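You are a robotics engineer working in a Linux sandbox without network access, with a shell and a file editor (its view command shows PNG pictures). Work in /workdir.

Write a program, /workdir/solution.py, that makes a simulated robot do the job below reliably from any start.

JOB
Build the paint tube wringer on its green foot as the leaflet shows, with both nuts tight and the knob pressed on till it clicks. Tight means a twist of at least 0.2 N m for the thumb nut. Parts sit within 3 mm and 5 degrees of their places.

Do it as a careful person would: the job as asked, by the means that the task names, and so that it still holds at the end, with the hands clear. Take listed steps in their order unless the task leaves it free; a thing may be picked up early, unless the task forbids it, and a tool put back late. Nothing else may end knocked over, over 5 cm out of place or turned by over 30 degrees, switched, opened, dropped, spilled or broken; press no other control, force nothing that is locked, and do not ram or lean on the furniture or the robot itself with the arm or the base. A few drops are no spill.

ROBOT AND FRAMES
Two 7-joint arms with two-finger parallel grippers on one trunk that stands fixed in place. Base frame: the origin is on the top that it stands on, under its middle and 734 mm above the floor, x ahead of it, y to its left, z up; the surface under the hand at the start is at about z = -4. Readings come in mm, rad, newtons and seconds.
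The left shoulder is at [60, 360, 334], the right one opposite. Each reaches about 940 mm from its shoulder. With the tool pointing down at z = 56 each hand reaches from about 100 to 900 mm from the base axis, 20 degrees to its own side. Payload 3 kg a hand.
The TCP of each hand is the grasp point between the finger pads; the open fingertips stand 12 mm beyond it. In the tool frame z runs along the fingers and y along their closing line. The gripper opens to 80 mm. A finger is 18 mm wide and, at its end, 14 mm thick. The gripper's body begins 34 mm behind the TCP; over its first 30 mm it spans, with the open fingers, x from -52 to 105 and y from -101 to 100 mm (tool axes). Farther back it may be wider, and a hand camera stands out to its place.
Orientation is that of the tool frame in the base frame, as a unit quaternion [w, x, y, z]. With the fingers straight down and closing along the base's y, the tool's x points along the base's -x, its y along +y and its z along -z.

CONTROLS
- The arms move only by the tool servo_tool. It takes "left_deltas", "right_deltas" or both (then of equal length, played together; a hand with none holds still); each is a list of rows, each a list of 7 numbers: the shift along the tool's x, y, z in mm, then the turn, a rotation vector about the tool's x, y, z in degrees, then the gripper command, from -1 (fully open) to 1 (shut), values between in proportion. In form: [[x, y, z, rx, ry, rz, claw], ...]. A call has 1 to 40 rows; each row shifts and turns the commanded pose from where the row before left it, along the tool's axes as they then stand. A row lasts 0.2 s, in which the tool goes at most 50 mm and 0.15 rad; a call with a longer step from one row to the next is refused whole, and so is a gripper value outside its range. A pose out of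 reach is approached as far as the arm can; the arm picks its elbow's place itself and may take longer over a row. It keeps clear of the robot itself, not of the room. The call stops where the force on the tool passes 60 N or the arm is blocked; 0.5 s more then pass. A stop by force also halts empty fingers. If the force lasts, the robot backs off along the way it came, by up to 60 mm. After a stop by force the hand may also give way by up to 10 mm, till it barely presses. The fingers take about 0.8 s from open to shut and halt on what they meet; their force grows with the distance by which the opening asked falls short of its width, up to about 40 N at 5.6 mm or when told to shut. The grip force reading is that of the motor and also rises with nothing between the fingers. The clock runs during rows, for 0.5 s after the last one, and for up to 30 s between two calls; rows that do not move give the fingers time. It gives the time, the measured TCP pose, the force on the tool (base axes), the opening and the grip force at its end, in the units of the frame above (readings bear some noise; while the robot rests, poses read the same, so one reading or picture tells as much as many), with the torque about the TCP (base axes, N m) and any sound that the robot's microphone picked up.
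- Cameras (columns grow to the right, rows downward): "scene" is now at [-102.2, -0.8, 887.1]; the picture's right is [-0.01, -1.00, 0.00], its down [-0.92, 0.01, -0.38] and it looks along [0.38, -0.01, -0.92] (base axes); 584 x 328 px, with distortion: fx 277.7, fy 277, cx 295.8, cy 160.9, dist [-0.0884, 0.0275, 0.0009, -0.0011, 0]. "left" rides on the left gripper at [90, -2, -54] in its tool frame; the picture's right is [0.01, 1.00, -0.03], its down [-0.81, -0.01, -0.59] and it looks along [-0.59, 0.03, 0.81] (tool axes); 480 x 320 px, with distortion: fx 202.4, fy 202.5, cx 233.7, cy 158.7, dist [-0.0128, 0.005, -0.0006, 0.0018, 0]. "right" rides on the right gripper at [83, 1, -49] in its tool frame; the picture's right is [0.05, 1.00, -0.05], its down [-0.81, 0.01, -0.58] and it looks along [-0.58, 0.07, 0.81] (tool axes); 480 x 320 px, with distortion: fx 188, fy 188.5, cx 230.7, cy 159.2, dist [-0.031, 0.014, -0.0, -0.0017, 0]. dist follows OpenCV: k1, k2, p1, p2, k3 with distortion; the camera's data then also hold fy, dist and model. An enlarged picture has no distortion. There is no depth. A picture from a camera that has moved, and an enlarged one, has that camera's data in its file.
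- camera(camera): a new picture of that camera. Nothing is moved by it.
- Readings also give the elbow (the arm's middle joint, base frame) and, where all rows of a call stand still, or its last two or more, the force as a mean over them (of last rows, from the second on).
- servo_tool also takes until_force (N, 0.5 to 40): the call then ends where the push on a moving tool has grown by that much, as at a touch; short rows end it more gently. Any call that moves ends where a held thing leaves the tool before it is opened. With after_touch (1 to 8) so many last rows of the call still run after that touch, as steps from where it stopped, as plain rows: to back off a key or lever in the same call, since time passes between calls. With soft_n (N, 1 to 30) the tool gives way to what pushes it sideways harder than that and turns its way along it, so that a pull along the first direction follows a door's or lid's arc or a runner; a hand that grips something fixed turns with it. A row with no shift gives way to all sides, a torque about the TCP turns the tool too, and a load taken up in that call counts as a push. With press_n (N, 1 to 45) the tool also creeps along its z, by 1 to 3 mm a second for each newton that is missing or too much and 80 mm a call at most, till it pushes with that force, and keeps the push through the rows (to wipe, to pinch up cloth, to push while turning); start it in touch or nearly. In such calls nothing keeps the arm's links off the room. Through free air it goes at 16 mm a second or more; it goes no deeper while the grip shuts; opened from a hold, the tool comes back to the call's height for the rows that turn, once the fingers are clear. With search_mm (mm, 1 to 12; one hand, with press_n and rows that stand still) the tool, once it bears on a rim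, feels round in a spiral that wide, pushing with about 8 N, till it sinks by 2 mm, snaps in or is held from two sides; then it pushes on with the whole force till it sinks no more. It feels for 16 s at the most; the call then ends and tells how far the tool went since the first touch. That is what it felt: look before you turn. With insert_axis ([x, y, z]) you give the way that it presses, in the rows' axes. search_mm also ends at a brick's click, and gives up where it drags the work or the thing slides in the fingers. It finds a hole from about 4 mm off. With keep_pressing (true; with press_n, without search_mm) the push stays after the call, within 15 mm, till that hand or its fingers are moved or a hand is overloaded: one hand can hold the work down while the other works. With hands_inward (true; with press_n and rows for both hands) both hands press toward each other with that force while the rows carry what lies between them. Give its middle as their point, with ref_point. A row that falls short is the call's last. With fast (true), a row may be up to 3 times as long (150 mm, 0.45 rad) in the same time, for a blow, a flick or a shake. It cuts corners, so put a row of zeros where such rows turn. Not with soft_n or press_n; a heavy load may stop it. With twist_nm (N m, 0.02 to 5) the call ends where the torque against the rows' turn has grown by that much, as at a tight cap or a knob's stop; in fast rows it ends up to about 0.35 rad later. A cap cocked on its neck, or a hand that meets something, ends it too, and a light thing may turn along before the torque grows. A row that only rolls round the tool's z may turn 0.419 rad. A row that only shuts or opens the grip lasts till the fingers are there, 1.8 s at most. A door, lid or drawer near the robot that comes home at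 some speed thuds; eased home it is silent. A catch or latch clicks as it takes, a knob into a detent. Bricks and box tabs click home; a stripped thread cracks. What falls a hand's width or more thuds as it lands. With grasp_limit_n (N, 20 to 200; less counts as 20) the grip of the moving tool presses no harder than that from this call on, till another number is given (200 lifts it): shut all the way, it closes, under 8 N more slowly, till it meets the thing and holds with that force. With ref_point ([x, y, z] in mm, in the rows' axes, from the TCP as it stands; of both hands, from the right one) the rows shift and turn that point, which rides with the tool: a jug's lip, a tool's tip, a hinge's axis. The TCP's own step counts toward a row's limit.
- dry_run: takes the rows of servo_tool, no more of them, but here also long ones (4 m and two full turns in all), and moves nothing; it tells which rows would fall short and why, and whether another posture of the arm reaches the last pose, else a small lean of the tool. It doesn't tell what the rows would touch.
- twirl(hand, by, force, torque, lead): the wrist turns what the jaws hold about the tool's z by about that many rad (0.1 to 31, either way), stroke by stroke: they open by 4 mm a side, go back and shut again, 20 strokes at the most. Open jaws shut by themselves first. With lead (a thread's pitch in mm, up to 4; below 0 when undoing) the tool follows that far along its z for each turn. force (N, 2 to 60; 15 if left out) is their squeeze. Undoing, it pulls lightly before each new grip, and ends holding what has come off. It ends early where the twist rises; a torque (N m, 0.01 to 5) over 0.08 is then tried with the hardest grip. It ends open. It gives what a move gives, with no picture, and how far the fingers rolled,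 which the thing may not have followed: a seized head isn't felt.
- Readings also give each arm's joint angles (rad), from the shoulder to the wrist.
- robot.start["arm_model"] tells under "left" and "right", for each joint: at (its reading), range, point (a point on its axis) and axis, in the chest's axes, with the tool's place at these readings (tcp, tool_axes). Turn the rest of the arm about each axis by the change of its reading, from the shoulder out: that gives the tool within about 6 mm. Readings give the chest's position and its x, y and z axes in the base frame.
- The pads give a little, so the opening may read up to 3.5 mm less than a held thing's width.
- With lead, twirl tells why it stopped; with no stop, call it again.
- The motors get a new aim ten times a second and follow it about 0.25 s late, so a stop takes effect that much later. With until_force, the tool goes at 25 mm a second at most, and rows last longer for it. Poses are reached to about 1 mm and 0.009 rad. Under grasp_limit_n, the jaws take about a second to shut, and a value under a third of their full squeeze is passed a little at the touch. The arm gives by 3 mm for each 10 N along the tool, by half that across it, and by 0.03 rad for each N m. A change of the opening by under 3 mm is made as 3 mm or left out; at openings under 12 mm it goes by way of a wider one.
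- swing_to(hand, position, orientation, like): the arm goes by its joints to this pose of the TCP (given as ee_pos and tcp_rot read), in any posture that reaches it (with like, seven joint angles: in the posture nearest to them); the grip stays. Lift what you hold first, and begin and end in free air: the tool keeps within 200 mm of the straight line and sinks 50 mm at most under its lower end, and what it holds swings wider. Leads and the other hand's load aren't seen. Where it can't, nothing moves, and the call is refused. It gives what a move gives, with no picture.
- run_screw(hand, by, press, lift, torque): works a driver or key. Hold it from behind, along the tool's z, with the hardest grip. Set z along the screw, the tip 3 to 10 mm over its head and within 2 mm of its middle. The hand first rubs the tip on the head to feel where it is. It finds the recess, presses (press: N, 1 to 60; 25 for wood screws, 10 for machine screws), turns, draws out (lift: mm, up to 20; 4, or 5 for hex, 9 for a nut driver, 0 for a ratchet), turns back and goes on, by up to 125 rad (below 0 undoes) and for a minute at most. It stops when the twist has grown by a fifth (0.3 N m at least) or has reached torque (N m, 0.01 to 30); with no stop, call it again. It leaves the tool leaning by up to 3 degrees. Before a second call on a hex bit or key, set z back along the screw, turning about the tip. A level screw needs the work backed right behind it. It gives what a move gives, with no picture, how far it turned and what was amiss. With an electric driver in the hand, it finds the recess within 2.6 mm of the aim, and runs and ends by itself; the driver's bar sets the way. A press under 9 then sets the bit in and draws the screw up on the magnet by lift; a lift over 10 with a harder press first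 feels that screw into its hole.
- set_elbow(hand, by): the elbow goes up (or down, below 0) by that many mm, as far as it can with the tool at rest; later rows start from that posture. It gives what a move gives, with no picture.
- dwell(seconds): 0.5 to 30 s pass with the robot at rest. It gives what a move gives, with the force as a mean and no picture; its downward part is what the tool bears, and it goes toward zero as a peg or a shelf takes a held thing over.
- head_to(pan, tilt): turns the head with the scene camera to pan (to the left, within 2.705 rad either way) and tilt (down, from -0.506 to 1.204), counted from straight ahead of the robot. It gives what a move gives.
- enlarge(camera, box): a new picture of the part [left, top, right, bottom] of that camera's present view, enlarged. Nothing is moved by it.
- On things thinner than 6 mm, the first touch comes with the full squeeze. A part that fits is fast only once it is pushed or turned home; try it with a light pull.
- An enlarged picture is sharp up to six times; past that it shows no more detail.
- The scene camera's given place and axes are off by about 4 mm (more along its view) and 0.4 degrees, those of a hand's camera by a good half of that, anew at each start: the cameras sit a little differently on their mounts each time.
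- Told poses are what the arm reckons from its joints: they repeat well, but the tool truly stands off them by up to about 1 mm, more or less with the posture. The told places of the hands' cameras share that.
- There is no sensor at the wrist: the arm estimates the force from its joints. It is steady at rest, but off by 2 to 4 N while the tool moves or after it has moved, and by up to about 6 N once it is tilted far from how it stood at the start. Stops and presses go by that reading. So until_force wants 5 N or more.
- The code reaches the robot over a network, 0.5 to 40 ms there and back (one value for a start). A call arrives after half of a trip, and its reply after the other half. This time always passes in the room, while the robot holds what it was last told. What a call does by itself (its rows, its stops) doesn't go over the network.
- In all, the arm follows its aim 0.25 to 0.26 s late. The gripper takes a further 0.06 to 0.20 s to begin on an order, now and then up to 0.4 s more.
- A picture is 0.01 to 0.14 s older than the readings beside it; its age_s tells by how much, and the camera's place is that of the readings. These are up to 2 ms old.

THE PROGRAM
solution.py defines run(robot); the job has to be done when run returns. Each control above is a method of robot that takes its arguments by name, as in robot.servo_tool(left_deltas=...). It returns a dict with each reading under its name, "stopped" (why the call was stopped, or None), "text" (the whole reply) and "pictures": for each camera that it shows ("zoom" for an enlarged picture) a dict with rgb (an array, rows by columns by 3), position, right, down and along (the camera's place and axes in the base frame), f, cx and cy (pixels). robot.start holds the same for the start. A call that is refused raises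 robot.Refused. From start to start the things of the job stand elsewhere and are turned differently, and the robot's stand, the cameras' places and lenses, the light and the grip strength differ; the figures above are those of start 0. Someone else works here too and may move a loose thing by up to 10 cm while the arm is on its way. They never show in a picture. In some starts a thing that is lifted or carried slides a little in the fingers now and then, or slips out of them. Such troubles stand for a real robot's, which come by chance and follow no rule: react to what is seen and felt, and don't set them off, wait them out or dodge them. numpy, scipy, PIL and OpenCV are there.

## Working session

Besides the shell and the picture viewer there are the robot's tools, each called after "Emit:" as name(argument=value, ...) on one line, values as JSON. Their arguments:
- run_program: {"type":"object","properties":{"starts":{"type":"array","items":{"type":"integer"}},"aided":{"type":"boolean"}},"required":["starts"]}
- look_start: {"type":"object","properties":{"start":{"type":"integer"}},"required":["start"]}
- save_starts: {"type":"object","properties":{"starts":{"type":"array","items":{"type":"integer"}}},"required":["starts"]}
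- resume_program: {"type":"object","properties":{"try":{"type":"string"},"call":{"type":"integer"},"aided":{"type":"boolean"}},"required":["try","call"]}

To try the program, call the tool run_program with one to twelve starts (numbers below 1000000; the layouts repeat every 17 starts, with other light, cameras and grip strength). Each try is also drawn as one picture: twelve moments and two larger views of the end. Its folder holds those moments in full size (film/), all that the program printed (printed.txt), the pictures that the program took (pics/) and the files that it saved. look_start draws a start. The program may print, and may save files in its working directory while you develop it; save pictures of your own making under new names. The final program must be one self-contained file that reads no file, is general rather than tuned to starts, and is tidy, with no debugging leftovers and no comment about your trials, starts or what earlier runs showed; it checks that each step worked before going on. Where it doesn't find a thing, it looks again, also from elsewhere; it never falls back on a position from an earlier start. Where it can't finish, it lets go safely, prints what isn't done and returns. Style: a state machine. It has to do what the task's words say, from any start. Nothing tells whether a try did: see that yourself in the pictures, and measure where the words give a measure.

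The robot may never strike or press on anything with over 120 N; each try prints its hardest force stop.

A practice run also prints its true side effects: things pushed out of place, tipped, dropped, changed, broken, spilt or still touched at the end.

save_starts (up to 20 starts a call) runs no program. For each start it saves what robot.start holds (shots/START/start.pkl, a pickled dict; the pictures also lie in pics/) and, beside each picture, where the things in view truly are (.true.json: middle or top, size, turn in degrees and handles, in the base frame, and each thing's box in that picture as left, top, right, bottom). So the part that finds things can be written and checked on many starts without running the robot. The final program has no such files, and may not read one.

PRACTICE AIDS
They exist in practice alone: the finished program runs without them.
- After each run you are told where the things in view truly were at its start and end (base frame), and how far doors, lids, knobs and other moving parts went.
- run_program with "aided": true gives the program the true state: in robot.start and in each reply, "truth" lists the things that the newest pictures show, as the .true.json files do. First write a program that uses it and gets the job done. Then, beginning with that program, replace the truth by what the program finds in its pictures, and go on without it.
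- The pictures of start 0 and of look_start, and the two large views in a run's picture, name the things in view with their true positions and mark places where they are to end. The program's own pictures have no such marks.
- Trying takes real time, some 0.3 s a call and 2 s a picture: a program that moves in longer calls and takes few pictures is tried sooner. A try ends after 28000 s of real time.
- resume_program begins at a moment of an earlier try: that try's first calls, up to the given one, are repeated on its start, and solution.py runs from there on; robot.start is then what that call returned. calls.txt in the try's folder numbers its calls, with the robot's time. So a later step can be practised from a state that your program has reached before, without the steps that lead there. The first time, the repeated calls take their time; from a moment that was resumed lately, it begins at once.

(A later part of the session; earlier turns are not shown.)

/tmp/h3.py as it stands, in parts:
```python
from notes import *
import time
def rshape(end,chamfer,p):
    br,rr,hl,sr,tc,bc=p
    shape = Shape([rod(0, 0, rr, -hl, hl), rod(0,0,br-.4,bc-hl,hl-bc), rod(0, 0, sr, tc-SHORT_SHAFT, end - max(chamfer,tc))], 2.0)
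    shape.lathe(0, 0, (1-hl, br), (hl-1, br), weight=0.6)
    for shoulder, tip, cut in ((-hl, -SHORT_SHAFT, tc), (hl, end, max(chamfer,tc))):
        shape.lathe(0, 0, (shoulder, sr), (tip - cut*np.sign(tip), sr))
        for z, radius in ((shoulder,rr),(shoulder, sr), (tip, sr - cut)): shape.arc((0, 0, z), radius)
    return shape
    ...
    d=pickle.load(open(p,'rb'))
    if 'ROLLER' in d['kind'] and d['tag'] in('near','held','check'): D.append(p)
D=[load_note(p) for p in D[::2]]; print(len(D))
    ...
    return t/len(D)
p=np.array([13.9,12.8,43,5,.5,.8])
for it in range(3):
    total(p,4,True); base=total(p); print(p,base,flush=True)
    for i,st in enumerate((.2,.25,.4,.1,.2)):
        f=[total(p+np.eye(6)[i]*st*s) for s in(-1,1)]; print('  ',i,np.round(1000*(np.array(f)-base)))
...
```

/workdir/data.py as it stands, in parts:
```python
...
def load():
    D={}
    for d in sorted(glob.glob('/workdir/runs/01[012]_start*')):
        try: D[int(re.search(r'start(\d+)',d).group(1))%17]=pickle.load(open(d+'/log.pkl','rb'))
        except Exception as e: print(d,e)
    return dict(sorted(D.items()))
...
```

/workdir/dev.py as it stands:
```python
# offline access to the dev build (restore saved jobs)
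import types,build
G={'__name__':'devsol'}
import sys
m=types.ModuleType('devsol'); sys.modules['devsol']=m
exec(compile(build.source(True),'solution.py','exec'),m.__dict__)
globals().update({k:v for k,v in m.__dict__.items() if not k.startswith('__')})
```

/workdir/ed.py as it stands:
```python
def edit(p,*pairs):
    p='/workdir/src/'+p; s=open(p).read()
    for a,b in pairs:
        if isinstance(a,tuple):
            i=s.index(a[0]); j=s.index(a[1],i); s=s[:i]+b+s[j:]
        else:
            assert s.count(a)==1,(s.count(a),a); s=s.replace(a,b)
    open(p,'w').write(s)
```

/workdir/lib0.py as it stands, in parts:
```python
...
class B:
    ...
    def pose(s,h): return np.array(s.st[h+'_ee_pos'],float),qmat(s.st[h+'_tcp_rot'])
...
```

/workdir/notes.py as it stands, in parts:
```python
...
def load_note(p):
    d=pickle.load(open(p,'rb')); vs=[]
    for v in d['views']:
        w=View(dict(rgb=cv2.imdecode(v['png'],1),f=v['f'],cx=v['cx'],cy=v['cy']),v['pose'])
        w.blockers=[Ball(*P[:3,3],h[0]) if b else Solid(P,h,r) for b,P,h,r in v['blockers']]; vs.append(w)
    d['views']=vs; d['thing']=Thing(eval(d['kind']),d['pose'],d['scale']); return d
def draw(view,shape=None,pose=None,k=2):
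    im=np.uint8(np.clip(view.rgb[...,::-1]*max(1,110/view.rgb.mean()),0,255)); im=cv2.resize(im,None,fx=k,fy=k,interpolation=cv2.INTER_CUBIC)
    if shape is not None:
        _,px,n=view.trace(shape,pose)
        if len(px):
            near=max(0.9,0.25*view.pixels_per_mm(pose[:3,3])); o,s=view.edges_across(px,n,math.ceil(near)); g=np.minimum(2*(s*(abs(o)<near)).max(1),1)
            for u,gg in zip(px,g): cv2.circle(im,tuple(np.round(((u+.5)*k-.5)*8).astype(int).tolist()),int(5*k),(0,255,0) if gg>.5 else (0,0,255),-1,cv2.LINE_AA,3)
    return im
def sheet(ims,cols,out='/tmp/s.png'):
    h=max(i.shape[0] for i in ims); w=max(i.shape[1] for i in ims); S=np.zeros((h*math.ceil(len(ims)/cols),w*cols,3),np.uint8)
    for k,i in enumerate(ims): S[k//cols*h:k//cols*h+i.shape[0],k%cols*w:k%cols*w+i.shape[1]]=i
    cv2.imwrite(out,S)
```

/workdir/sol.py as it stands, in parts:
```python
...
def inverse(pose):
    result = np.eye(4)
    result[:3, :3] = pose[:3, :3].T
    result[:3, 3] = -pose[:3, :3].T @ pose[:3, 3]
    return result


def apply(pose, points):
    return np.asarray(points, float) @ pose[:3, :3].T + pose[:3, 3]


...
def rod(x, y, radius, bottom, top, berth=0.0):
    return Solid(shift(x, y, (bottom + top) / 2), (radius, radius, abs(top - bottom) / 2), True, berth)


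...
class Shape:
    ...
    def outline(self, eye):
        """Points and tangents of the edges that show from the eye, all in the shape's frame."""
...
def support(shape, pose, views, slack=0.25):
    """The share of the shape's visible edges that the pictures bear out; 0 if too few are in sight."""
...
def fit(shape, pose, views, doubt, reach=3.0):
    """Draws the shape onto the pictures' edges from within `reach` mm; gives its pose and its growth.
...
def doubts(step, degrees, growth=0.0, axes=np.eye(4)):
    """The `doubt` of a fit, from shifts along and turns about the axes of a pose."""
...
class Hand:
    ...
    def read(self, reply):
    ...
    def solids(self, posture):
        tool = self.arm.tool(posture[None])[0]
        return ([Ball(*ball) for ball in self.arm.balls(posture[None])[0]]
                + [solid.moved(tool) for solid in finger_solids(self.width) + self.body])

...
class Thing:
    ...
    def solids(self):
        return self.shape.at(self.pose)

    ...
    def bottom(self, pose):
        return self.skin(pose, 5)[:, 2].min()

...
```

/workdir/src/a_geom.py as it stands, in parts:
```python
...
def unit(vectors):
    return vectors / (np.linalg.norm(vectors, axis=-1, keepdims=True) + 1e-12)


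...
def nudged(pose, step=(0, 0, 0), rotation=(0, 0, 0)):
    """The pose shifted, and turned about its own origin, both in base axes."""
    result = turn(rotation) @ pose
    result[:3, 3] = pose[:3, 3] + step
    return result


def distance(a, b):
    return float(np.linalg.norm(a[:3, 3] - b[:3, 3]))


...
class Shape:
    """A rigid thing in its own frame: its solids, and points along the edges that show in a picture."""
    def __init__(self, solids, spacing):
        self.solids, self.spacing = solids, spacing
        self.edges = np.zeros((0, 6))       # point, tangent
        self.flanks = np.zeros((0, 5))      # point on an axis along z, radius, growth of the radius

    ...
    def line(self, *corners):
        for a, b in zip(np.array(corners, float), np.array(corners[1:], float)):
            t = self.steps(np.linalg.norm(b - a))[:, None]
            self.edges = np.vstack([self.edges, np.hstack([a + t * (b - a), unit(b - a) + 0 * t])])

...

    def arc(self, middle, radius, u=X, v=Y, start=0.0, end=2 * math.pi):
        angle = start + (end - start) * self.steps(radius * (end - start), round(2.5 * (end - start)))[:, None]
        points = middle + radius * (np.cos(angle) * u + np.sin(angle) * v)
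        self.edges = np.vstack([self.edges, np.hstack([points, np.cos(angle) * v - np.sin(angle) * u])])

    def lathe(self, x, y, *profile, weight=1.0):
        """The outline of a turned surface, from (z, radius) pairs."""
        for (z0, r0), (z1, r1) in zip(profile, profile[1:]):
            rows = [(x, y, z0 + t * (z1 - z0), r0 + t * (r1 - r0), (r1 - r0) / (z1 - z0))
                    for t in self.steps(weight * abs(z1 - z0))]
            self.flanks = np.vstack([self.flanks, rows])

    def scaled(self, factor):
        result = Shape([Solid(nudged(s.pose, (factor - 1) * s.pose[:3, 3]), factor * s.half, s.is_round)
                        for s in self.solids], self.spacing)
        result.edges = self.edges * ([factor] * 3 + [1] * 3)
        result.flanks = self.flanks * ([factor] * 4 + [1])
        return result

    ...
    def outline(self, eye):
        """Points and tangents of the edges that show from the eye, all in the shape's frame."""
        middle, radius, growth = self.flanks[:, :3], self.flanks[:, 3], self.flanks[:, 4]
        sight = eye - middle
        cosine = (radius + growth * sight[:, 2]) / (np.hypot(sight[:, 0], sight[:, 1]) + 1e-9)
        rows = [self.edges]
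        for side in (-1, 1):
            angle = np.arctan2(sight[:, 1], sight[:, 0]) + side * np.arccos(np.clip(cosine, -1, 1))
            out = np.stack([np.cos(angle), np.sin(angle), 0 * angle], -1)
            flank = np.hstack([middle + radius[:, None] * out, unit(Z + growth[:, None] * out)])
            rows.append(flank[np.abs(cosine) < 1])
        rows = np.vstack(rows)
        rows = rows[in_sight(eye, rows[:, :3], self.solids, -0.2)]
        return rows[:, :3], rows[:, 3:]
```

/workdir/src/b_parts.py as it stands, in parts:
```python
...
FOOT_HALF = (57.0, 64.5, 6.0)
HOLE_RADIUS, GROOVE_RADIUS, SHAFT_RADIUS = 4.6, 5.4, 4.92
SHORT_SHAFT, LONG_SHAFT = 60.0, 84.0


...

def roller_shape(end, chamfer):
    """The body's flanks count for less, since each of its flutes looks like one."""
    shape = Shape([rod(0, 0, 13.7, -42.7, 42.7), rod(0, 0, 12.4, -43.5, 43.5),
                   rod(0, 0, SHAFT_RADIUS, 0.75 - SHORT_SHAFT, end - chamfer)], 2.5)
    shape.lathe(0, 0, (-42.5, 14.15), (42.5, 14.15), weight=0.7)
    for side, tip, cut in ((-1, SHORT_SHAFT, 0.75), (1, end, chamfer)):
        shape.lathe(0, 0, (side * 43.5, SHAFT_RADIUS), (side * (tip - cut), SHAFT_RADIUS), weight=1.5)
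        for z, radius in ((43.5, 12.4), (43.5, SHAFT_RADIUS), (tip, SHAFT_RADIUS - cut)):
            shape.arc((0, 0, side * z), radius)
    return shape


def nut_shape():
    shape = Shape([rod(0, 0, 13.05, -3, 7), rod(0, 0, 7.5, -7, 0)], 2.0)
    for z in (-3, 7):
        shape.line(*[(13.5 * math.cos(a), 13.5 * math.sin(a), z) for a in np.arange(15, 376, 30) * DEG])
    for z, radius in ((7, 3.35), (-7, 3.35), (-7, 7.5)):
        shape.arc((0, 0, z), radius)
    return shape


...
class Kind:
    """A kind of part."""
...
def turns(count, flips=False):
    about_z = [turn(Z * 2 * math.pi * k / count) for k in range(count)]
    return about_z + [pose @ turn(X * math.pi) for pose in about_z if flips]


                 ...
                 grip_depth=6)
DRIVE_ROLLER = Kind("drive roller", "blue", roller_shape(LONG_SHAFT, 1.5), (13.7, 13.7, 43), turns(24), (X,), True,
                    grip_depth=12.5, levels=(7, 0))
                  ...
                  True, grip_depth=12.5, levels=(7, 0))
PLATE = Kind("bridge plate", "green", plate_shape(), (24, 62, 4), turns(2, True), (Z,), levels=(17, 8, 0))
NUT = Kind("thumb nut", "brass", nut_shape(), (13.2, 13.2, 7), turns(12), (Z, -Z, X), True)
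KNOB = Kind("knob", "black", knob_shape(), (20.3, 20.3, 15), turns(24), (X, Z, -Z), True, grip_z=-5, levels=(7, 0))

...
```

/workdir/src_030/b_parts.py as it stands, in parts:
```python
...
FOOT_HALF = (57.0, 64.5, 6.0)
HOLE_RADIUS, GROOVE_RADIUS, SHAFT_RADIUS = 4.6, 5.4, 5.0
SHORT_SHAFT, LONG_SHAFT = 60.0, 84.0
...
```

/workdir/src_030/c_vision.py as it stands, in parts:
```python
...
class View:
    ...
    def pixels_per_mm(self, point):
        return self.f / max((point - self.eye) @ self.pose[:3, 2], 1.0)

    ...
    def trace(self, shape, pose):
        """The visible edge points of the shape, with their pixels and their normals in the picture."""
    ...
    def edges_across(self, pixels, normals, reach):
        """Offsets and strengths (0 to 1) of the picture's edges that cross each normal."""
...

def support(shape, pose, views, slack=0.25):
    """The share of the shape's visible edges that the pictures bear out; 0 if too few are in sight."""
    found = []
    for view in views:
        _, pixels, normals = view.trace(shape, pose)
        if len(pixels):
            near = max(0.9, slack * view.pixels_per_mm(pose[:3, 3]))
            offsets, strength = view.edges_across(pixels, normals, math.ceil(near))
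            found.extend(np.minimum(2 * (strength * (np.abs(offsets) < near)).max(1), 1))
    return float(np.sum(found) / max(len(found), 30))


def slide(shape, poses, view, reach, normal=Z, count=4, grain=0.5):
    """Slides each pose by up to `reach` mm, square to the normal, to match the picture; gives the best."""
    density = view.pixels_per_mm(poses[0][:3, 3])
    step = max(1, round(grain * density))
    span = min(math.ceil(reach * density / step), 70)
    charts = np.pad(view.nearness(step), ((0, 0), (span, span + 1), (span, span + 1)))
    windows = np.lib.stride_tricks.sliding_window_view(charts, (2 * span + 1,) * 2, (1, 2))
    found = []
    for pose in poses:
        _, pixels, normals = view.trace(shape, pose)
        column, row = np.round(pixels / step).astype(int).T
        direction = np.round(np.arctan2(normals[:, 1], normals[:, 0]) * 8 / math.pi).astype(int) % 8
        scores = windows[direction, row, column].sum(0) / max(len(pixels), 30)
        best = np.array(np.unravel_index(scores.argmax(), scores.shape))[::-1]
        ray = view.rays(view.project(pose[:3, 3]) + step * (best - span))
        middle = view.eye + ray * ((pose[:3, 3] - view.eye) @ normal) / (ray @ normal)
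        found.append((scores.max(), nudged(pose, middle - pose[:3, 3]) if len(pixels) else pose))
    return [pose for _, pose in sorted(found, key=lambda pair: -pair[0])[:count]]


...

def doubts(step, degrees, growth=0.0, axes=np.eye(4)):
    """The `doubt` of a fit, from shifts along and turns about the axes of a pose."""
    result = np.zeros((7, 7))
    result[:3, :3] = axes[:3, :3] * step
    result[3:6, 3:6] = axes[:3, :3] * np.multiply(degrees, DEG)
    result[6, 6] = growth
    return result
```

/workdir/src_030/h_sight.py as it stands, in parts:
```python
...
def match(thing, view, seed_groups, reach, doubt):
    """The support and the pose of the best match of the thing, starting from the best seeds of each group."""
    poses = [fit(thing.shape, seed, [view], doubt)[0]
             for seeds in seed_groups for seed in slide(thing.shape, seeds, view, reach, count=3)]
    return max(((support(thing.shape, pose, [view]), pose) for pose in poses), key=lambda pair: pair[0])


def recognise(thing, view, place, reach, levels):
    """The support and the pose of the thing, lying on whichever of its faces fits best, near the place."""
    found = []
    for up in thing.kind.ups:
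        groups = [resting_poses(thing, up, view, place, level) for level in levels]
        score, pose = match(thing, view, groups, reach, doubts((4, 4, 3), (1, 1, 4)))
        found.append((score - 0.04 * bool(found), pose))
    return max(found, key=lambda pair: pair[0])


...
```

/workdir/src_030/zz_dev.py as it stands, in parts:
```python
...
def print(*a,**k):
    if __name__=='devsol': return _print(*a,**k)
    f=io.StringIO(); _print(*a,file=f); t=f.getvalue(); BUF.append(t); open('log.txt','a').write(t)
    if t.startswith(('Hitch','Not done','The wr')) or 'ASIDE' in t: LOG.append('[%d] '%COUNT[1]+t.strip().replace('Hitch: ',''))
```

View /tmp/s.png

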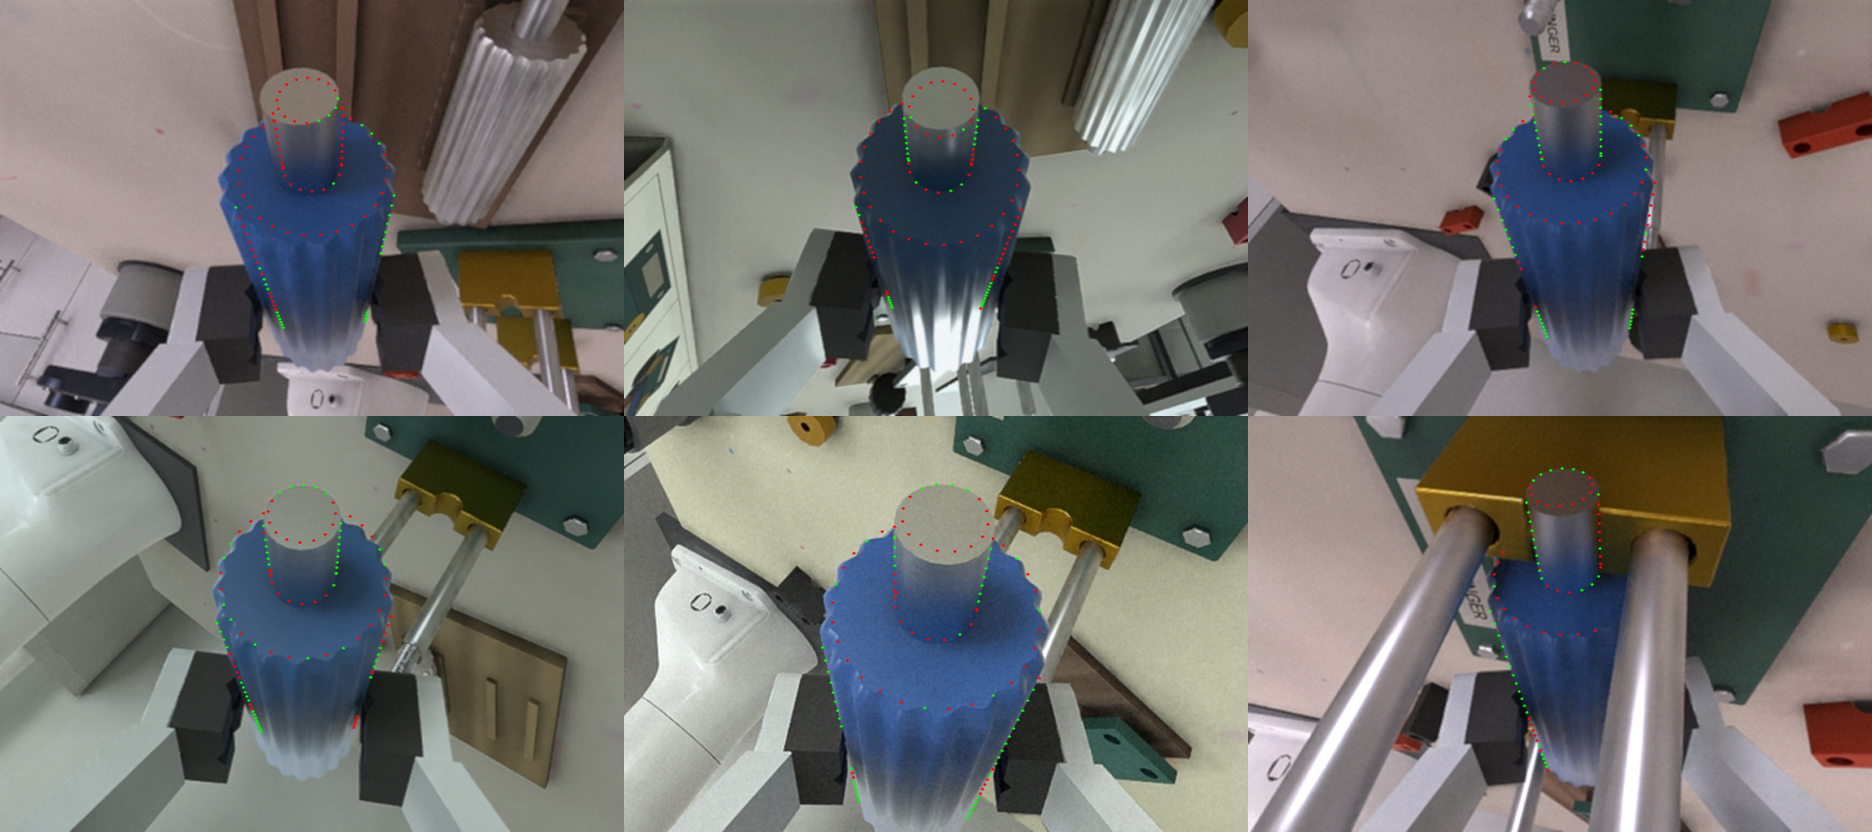

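```bash
cd /workdir; python3 - <<'EOF'
s=open('/tmp/h3.py').read()
s=s.replace("rod(0,0,br-.4,bc-hl,hl-bc)","rod(0,0,rr+(.1 if K=='DRIVE_ROLLER' else 1.3),bc-hl,hl-bc)").replace("'ROLLER' in d['kind']","d['kind']==K").replace("D[::2]","D").replace("import time","import time,sys; K=sys.argv[1]").replace("p=np.array([13.9,12.8,43,5,.5,.8])","p=np.array([14.1,13.3,43.2,5,0.01,.8] if K=='DRIVE_ROLLER' else [14.1,12.3,43.4,4.9,.8,.8])").replace("(.2,.25,.4,.1,.2)","(.12,.2,.3,.07,.2)")
open('/tmp/h4.py','w').write(s)
EOF
(OMP_NUM_THREADS=1 python3 - DRIVE_ROLLER < /tmp/h4.py | tail -7) & (OMP_NUM_THREADS=1 python3 - TOP_ROLLER < /tmp/h4.py | tail -7); wait
```

```text
[14.1  12.3  43.4   4.97  1.    0.8 ] 0.6140628336582572
   0 [-14.  -1.]
   1 [-13.  -0.]
   2 [-16.  -3.]
   3 [ -2. -10.]
   4 [-7. -9.]
[14.1  12.3  43.4   4.97  1.    0.8 ] 0.6140628336582572
[14.34 12.9  43.5   5.    0.01  0.8 ] 0.5829371061976806
   0 [ -7. -12.]
   1 [-1. -9.]
   2 [ -5. -17.]
   3 [-12.  -4.]
   4 [ -5. -19.]
[14.34 12.9  43.5   5.    0.01  0.8 ] 0.5829371061976806
```

```bash
cd /workdir; python3 - <<'EOF'
from ed import edit
edit('b_parts.py',
(("def roller_shape","def nut_shape"),'''def roller_shape(rim, *ends):
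    """Each end is the shaft's length and chamfer. The body's flanks count for less, as each flute looks like one."""
    shape = Shape([rod(0, 0, 13.7, -42.5, 42.5), rod(0, 0, rim, -43.5, 43.5)], 2.5)
    shape.lathe(0, 0, (-42.5, 14.25), (42.5, 14.25), weight=0.7)
    for side, (tip, cut) in zip((-1, 1), ends):
        shape.solids.append(rod(0, 0, SHAFT_RADIUS, 0, side * (tip - cut)))
        shape.lathe(0, 0, (side * 43.5, SHAFT_RADIUS), (side * (tip - cut), SHAFT_RADIUS), weight=1.5)
        for z, radius in ((43.5, rim), (43.5, SHAFT_RADIUS), (tip, SHAFT_RADIUS - cut)):
            shape.arc((0, 0, side * z), radius)
        shape.arc((0, 0, side * 42.5), 13.75, seen_from=-side * Z)
    return shape


'''),("4.6, 5.4, 4.92","4.6, 5.4, 5.0"),
(('DRIVE_ROLLER = Kind','PLATE = Kind'),'''DRIVE_ROLLER = Kind("drive roller", "blue", roller_shape(12.8, (60, 0), (84, 1.5)), (13.7, 13.7, 43), turns(24), (X,),
                    True, grip_depth=12.5, levels=(8, 0))
TOP_ROLLER = Kind("top roller", "steel", roller_shape(12.4, (60, 1), (60, 1)), (13.7, 13.7, 43), turns(24, True), (X,),
                  True, grip_depth=12.5, levels=(8, 0))
'''),("SHORT_SHAFT, LONG_SHAFT = 60.0, 84.0\n",""))
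edit('a_geom.py',
("self.edges = np.zeros((0, 6))       # point, tangent","self.edges = np.zeros((0, 9))       # point, tangent, the side from which alone it shows or zeros"),
("np.hstack([a + t * (b - a), unit(b - a) + 0 * t])","np.hstack([a + t * (b - a), unit(b - a) + 0 * t, 0 * t * a])"),
("start=0.0, end=2 * math.pi):","start=0.0, end=2 * math.pi, seen_from=(0, 0, 0)):"),
("        self.edges = np.vstack([self.edges, np.hstack([points, np.cos(angle) * v - np.sin(angle) * u])])","        tangents = np.cos(angle) * v - np.sin(angle) * u\n        self.edges = np.vstack([self.edges, np.hstack([points, tangents, 0 * points + seen_from])])"),
("([factor] * 3 + [1] * 3)","([factor] * 3 + [1] * 6)"),
("        rows = [self.edges]\n","        rows = [self.edges[((eye - self.edges[:, :3]) * self.edges[:, 6:]).sum(1) >= 0, :6]]\n"))
EOF
python3 build.py;  OMP_NUM_THREADS=1 python3 - < /tmp/h.py; cat > /tmp/p.py <<'EOF'
from notes import *
from multiprocessing import Pool
def one(p):
    d=pickle.load(open(p,'rb'))
    if d['tag']!='near': return
    d=load_note(p); n=int(p[-7:-4])
    for k in range(n-1,0,-1):
        e=pickle.load(open(p[:-7]+'%03d.pkl'%k,'rb'))
        if e['tag']=='part' and e['kind']==d['kind'] and distance(e['pose'],d['pose'])<15: views=load_note(p[:-7]+'%03d.pkl'%k)['views']+d['views']; break
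    for k in range(1,20):
        e=pickle.load(open(p[:-7]+'%03d.pkl'%k,'rb'))
        if e['tag']=='head': table=e['extra']
    t=d['thing']; ray=unit(t.place-views[0].eye)
    poses=[fit(t.shape,nudged(t.pose,a*ray),views,doubts(3,(1,1,3)),2.0)[0] for a in range(-8,9,2)]
    S=[support(t.shape,q,views) for q in poses]; q=poses[np.argmax(S)]
    return p[14:-4],t.kind.name,max(S),(t.bottom(q)-table)/t.scale,q[:3,3]-t.place
R=[r for r in Pool(2).map(one,sorted(glob.glob('runs/030_*/n*.pkl'))) if r]
for k in set(r[1] for r in R): print(k,'sup',np.percentile([r[2] for r in R if r[1]==k],(0,50)),np.sort([r[3] for r in R if r[1]==k]).round(1))
for r in R:
    if np.linalg.norm(r[4])>1.5: print(r[0],r[1],'%.2f %.1f'%r[2:4],r[4])
EOF
OMP_NUM_THREADS=1 python3 - < /tmp/p.py
```

```text
top roller [0.51 0.52 0.59 0.68] [0.53 0.54 0.6  0.69]
drive roller [0.37 0.52 0.61 0.72] [0.43 0.59 0.66 0.76]
11/n073 top rolle 0.53 0.57 [ 3.  -0.6  4.6] [ -0. -14.   1.] 1.8s
14/n043 drive rol 0.61 0.72 [-1.6  0.   0.6] [-0. -0.  0.] 1.1s
16/n048 drive rol 0.53 0.80 [ 0.9 -0.1 -3.2] [ 0. -2.  0.] 2.0s
16/n049 drive rol 0.50 0.76 [ 1.   0.8 -3. ] [-0. -2. -1.] 1.8s
16/n051 drive rol 0.67 0.72 [ 0.8  0.3 -0.9] [-0. -0. -0.] 1.7s
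19/n070 drive rol 0.58 0.66 [-2.  -0.1  0. ] [0. 0. 0.] 2.1s
19/n072 drive rol 0.60 0.56 [-1.1 -0.1  1.2] [-0.  0.  0.] 2.0s
19/n109 top rolle 0.51 0.54 [0.4 0.2 3.5] [-0.  5. -0.] 1.8s
7/n045 drive rol 0.53 0.54 [ 0.2 -0.1  2.1] [0. 2. 0.] 1.5s
8/n069 drive rol 0.43 0.29 [-6.1  0.2  6.8] [ 0. -2.  2.] 1.9s
8/n070 drive rol 0.37 0.56 [ 0.5 -1.3  2.9] [0. 3. 1.] 1.8s
8/n073 drive rol 0.41 0.63 [-0.2 -1.2  1.9] [0. 1. 1.] 2.1s
9/n073 top rolle 0.52 0.58 [-1.3  0.8  2.8] [-0.  2. -1.] 1.4s
brass saddle sup [0.62 0.82] [-1.3 -1.  -0.7 -0.5 -0.4 -0.2  0.   0.1  0.1  0.7  0.8  0.8  1.   1.1  1.1  1.2  1.3  1.4  1.5  1.5  1.5  1.7  2.   2.   2.2  2.2  2.6  2.7  2.8]
top block sup [0.59 0.85] [-0.8 -0.7 -0.2 -0.   0.4  0.5  0.6  0.6  0.8  0.9  1.2  1.5  1.5  1.7  1.7  1.9  1.9  2.1  2.3  2.3  2.4  2.4  2.6  2.6  2.8  2.9 10.8]
bridge plate sup [0.79 0.89] [ 1.7 16.5 17.4 17.8 18.4 18.9 19.3 19.3 19.4 19.7 19.9 20.9]
top roller sup [0.49 0.66] [7.1 7.5 7.6 7.8 7.8 8.  8.5 8.5 8.6 8.7 9.3 9.4]
drive roller sup [0.51 0.7 ] [ 7.2  7.8  7.8  7.8  7.9  8.1  8.3  8.6  8.7  8.7  9.   9.1  9.2 10. ]
spacer block sup [0.58 0.83] [-0.4 -0.1  0.2  0.8  0.8  1.   1.   1.2  1.2  1.4  1.5  1.5  1.6  1.6  1.6  1.6  1.7  1.8  1.9  2.   2.1  2.2  2.2  2.2  2.2]
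thumb nut sup [0.7  0.95] [-0.6 -0.3 -0.2  0.5  0.5  0.9  0.9  0.9  1.   1.1  1.2  1.2  1.5  1.8  1.8  2.   2.4  2.5  2.7  2.7  2.8]
knob sup [0.55 0.6 ] [ 8.6  8.8  8.9  9.8 10.  10.6 11.  11.8 12. ]
10/n048 drive roller 0.74 8.3 [-0.22  2.34 -1.34]
10/n058 spacer block 0.76 -0.1 [0.5  0.33 1.59]
12/n048 drive roller 0.72 9.1 [-0.63  0.22  1.46]
13/n070 top roller 0.70 8.7 [ 0.79  2.18 -1.73]
14/n042 drive roller 0.71 7.2 [-0.57 -2.55 -1.94]
16/n047 drive roller 0.69 7.8 [1.38 1.41 4.03]
19/n059 brass saddle 0.71 2.2 [-0.15  0.06  1.92]
19/n105 top roller 0.64 9.4 [-0.78  1.56 -1.16]
22/n044 drive roller 0.73 9.0 [ 0.09  1.06 -1.6 ]
7/n043 drive roller 0.51 7.8 [ 0.18 -0.72 -2.51]
7/n067 top roller 0.72 7.1 [-0.22  1.34 -1.52]
8/n043 brass saddle 0.62 2.8 [1.6  0.04 0.58]
```

```bash
cd /workdir; cat data.py | head -30; python3 - <<'EOF'
from ed import edit
edit('c_vision.py',
(("def support(","def slide("),'''def support(shape, pose, views, slack=0.25, unseen=0.0):
    """The share of the shape's edges that the pictures bear out. Edges out of sight count with the weight `unseen`."""
    found, count = 0.0, 0.0
    for view in views:
        _, pixels, normals = view.trace(shape, pose)
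        count += len(pixels) + unseen * (len(shape.outline(apply(inverse(pose), view.eye))[0]) - len(pixels))
        if len(pixels):
            near = max(0.9, slack * view.pixels_per_mm(pose[:3, 3]))
            offsets, strength = view.edges_across(pixels, normals, math.ceil(near))
            found += np.minimum(2 * (strength * (np.abs(offsets) < near)).max(1), 1).sum()
    return float(found / max(count, 30))


'''),
("def doubts(",'''def best_fit(shape, seeds, views, doubt, reach=3.0, unseen=0.0):
    """The support and the pose of the best of the fits from these seeds."""
    poses = [fit(shape, seed, views, doubt, reach)[0] for seed in seeds]
    return max(((support(shape, pose, views, unseen=unseen), pose) for pose in poses), key=lambda pair: pair[0])


def nearer_and_farther(pose, view):
    return [nudged(pose, step * unit(pose[:3, 3] - view.eye)) for step in (0, -2, 2, -4, 4, -7, 7)]


def doubts('''))
edit('h_sight.py',
(("    poses = [fit(thing.shape, seed, [view], doubt)[0]","\n\ndef recognise"),'''    seeds = [seed for group in seed_groups for seed in slide(thing.shape, group, view, reach, count=4)]
    return best_fit(thing.shape, seeds, [view], doubt, unseen=0.3)
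'''))
edit('b_parts.py',("levels=(17, 8, 0)","levels=(18, 8, 0)"),("grip_z=-5, levels=(7, 0)","grip_z=-5, levels=(9, 0)"))
EOF
python3 build.py; cat > /tmp/q.py <<'EOF'
from notes import *
import data
from multiprocessing import Pool
DS=data.load(); TR={k:[(t['name'] if 'name' in t else None,t.get('middle')) for t in v['truth']] for k,v in DS.items()}; del DS
def one(p):
    d=pickle.load(open(p,'rb'))
    if not d['tag'].startswith('scan'): return
    d=load_note(p); v=d['views'][0]; t=d['thing']; L=int(p.split('start')[1].split('/')[0])%17
    for k in range(1,20):
        e=pickle.load(open(p[:-7]+'%03d.pkl'%k,'rb'))
        if e['tag']=='head': table=e['extra']
    s,q=recognise(t,v,t.place,6+.4*t.radius,table+np.array(t.kind.levels[:1 if v.eye[2]>500 else None]))
    dist=min(np.linalg.norm(np.array(m[:2])-q[:2,3]) for n,m in TR[L] if t.kind.name in n)
    return p[14:-4],t.kind.name,s,dist,v.eye[2]>500,q[:3,3].round()
R=[r for r in Pool(2).map(one,sorted(glob.glob('runs/030_*/n*.pkl'))) if r]
for k in set(r[1] for r in R):
    print(k,'true',np.sort([r[2] for r in R if r[1]==k and r[3]<22]).round(2)[:14])
    print('    other',[(r[0],round(r[2],2),'head' if r[4] else 'hand',int(r[3])) for r in R if r[1]==k and r[3]>=22 and r[2]>.42])
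EOF
OMP_NUM_THREADS=1 python3 - < /tmp/q.py
```

```text
import pickle,glob,re
def load():
    D={}
    for d in sorted(glob.glob('/workdir/runs/01[012]_start*')):
        try: D[int(re.search(r'start(\d+)',d).group(1))%17]=pickle.load(open(d+'/log.pkl','rb'))
        except Exception as e: print(d,e)
    return dict(sorted(D.items()))
import numpy as np
from scipy.spatial.transform import Rotation
def toolpose(st,h):
    q=st[h+'_tcp_rot']; T=np.eye(4); T[:3,:3]=Rotation.from_quat([*q[1:],q[0]]).as_matrix(); T[:3,3]=st[h+'_ee_pos']; return T
import json,cv2
def pic(path):
    j=json.load(open(path+'.json')); j['rgb']=cv2.imread(path+'.png')[...,::-1].copy(); return jmultiprocessing.pool.RemoteTraceback: 
"""
Traceback (most recent call last):
  File "<stdin>", line 13, in one
  File "<stdin>", line 13, in <genexpr>
TypeError: 'NoneType' object is not subscriptable
"""

The above exception was the direct cause of the following exception:

Traceback (most recent call last):
  File "<stdin>", line 15, in <module>
TypeError: 'NoneType' object is not subscriptable
```

```bash
cd /workdir; python3 - <<'EOF'
import pickle,glob
d=pickle.load(open(sorted(glob.glob('runs/010_start*'))[0]+'/log.pkl','rb')); print(d['truth'][0])
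EOF
cat world.py | head -40; cat plantest.py
```

```text
{'name': 'brass saddle', 'centre': [212.0, -73.0, 10.0], 'size': [13.0, 44.0, 29.0], 'yaw': 101.0, 'tilt': 0, 'foot_top_z': [-5.0, 24.0]}
# offline worlds from the dataset's truth
import pickle,json,glob,types
from dev import *
from data import load
KN={'brass saddle':SADDLE,'spacer block':SPACER,'top block':TOP_BLOCK,'drive roller':DRIVE_ROLLER,'top roller':TOP_ROLLER,'bridge plate':PLATE,'thumb nut':NUT,'winding knob':KNOB}
def truepose(t):
    k=KN[t['name']]; P=shift(*t['centre'])@turn((t['yaw']+90)*DEG*Z)
    if k in (DRIVE_ROLLER,TOP_ROLLER,KNOB): P=P@turn(90*DEG*Y)@turn(math.pi*Z)
    if k is DRIVE_ROLLER: P=P@turn(math.pi*X)@shift(z=-12)
    return P
def leaflet(t):
    k=max(t['size'])/420; P=shift(*t['centre'][:2],t['foot_top_z'][0])@turn((t['yaw']+90)*DEG*Z)@shift(x=-92*k)@turn(-60*DEG*Y)
    return [Solid(x.pose,x.half,berth=5) for x in LEAFLET.scaled(k).at(P)]
def world(k,D,ba=pickle.load(open('/workdir/footba.pkl','rb')),SC=pickle.load(open('/workdir/scales.pkl','rb'))):
    d=D[k]; rb=types.SimpleNamespace(start=d['start']); H=[Hand(rb,h) for h in HANDS]
    for h in H: h.posture=PARKED; h.pose=h.arm.tool(PARKED[None])[0]
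    R=Room(H); R.scale=SC[k]; R.table=min(t['foot_top_z'][0] for t in d['truth'] if t['name'] in KN)
    F=ba[k]['pose'] if k in ba else shift(305,-456,0); F[2,3]=R.table+12*R.scale
    R.foot=Thing(FOOT,F,R.scale)
    R.things=[Thing(KN[t['name']],truepose(t),R.scale) for t in d['truth'] if t['name'] in KN]
    R.leaflet=leaflet([t for t in d['truth'] if t['name']=='leaflet'][0])
    return R
from world import *; import time
D=load()
import sys
for k in [int(a) for a in sys.argv[1:]] or D:
    R=world(k,D); out=[]; T=time.time(); tr=0; eye=np.array([-102,0,887.])
    def do(p,on):
        global tr
        t=p.thing; t0=time.time(); pl=Planner(R,p.hand,t); g=p.grasp.after; r1=Planner(R,p.hand).route(p.reach.posture); p.hand.posture=p.reach.posture; p.hand.width=p.grasp.width; m=on(pl,g,p.grasp.width); r2=pl.route(m.posture,g); p.hand.posture=PARKED; tr+=time.time()-t0
        out.append('%s%.0f/%.0f:%.1f[%s%s]'%(p.hand.name[0],lean_of(p.reach.pose)/DEG,lean_of(m.pose)/DEG,p.cost,len(r1) if r1 else 'X',len(r2) if r2 else 'X')); t.pose=m.pose@g
    def aside(t):
        on=functools.partial(Planner.setting_down,spots=free_spots(R,t,eye)); p=best_plan(R,[t],on)
        out.append('ASIDE(%s %s'%(t.kind.name,t.place[:2].round()))
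        if p: do(p,on)
        out.append('->%s)'%t.place[:2].round())
    for t in R.loose():
        if distance(t.pose,R.foot.pose)<200:
            later,seat=R.at_turn_of(t)
            if not best_plan(later,[t],functools.partial(Planner.mounting,seat=seat),math.inf): out.append('PRE'); aside(t)
    for seat in SEATS:
        ts=R.loose(seat.kind)
        if not ts: out.append('(none)'); R.things.append(Thing(seat.kind,R.goal(seat),R.scale,seat)); continue
        on=functools.partial(Planner.mounting,seat=seat)
        p=best_plan(R,ts,on)
        if not p: aside(ts[0]); p=best_plan(R,ts,on)
        t=p.thing if p else ts[0]
        if p: do(p,on)
        else: out.append('FAIL(%s %s)'%(seat.kind.name,t.place[:2]))
        t.pose=R.goal(seat); t.seat=seat
    print(k,'%.0fs %.0fs'%(time.time()-T,tr),*out,flush=True)
```

```bash
cd /workdir; sed -i "s/t.get('middle')/t['centre']/" /tmp/q.py; time OMP_NUM_THREADS=1 python3 - < /tmp/q.py
```

```text
top block true [0.82 0.84 0.86 0.87 0.88 0.88 0.9  0.9  0.9  0.9  0.91 0.91 0.92 0.92]
    other []
bridge plate true [0.82 0.83 0.85 0.85 0.86 0.87 0.91 0.95 0.96 0.97 0.98 0.98 0.99 0.99]
    other [('19/n150', 0.76, 'head', 391)]
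thumb nut true [0.81 0.86 0.87 0.88 0.88 0.89 0.89 0.9  0.9  0.9  0.92 0.92 0.92 0.92]
    other [('14/n066', 0.51, 'hand', 931), ('19/n040', 0.48, 'head', 395), ('8/n011', 0.77, 'head', 624)]
drive roller true [0.55 0.58 0.64 0.65 0.65 0.66 0.68 0.72 0.76 0.79 0.79 0.85]
    other []
spacer block true [0.74 0.78 0.8  0.8  0.82 0.82 0.83 0.84 0.84 0.85 0.86 0.86 0.87 0.87]
    other [('14/n017', 0.48, 'head', 165), ('19/n081', 0.8, 'hand', 72)]
top roller true [0.21 0.28 0.34 0.37 0.39 0.39 0.39 0.41 0.46 0.47 0.48 0.51 0.51 0.52]
    other [('12/n020', 0.68, 'head', 62), ('16/n015', 0.46, 'head', 69)]
knob true [0.58 0.62 0.62 0.65 0.65 0.66 0.67 0.7  0.7  0.71 0.71 0.73]
    other [('22/n068', 0.47, 'hand', 626)]
brass saddle true [0.72 0.74 0.74 0.77 0.79 0.79 0.79 0.8  0.8  0.81 0.81 0.81 0.83 0.85]
    other [('19/n009', 0.47, 'head', 342), ('19/n015', 0.54, 'head', 365), ('19/n042', 0.54, 'head', 365), ('19/n045', 0.79, 'hand', 23), ('8/n030', 0.92, 'head', 68)]
real	0m18.448s
user	0m35.588s
sys	0m0.315s
```

```bash
cd /workdir; grep -n -E "Hitch|011 scan|030 scan|approach|^\[.*(survey|search)" runs/030_start8/log.txt | head -32 | cut -c1-130; python3 - <<'EOF'
from notes import *
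ims=[]
for s,n in ((8,11),(8,30),(12,20),(14,17),(19,15),(15,14),(22,13),(9,14),(14,75)):
    d=load_note('runs/030_start%d/n%03d.pkl'%(s,n)); ims.append(draw(d['views'][0],d['thing'].shape,d['pose'],1))
sheet(ims,3)
EOF
```

```text
17:[41 31s] survey
20:   011 scan_brass thumb nut [451.1 488.9   8.5] [-37.1 -84.9 -36.8] sup 0.80/121 [0.58 0.76]
35:[61 58s] approach right brass saddle [110. 131.   9.] right cost 5.3 lean 1
45:Hitch: the arm did not go the planned way.
47:[78 79s] survey
49:   030 scan_brass brass saddle [212.8  37.    9.4] [179.6  10.3  -0.8] sup 0.96/195 [0.92 0.72]
52:[87 104s] approach ASIDE brass saddle [213.  37.   9.] right cost 13.7 lean 44
62:Hitch: the arm did not go the planned way.
68:Hitch: the arm did not go the planned way.
74:Hitch: the arm did not go the planned way.
80:Hitch: the arm did not go the planned way.
89:[123 153s] approach ASIDE brass saddle [145.  23.  11.] left cost 2.5 lean 21
101:[146 186s] approach right brass saddle [177. -58.  12.] left cost 4.4 lean 0
119:[172 221s] approach left brass saddle [135. 152.   3.] right cost 10.3 lean 0
137:[202 257s] approach drive roller [301. 187.  15.] right cost 5.2 lean 0
143:Hitch: the jaws missed the drive roller.
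146:[215 277s] approach drive roller [302. 188.  16.] left cost 5.9 lean 20
165:Hitch: the drive roller caught on its way down.
180:[261 336s] approach right spacer block [469.  68.   9.] left cost 2.0 lean 0
198:[292 379s] approach left spacer block [ 231. -141.   10.] left cost 3.1 lean 0
217:[320 409s] approach top roller [355. 158.  19.] left cost 0.7 lean 0
239:[347 439s] approach right top block [424. -70.   5.] left cost 1.0 lean 1
258:[374 467s] approach left top block [ 159. -215.    8.] left cost 6.7 lean 15
276:[399 498s] approach bridge plate [ 340. -304.   16.] left cost 1.9 lean 0
294:[423 522s] approach right thumb nut [ 328. -123.    5.] right cost 3.8 lean 0
317:[457 750s] approach left thumb nut [ 519. -353.    3.] right cost 3.6 lean 0
340:[490 993s] approach knob [ 334. -401.   22.] left cost 6.3 lean 31
```

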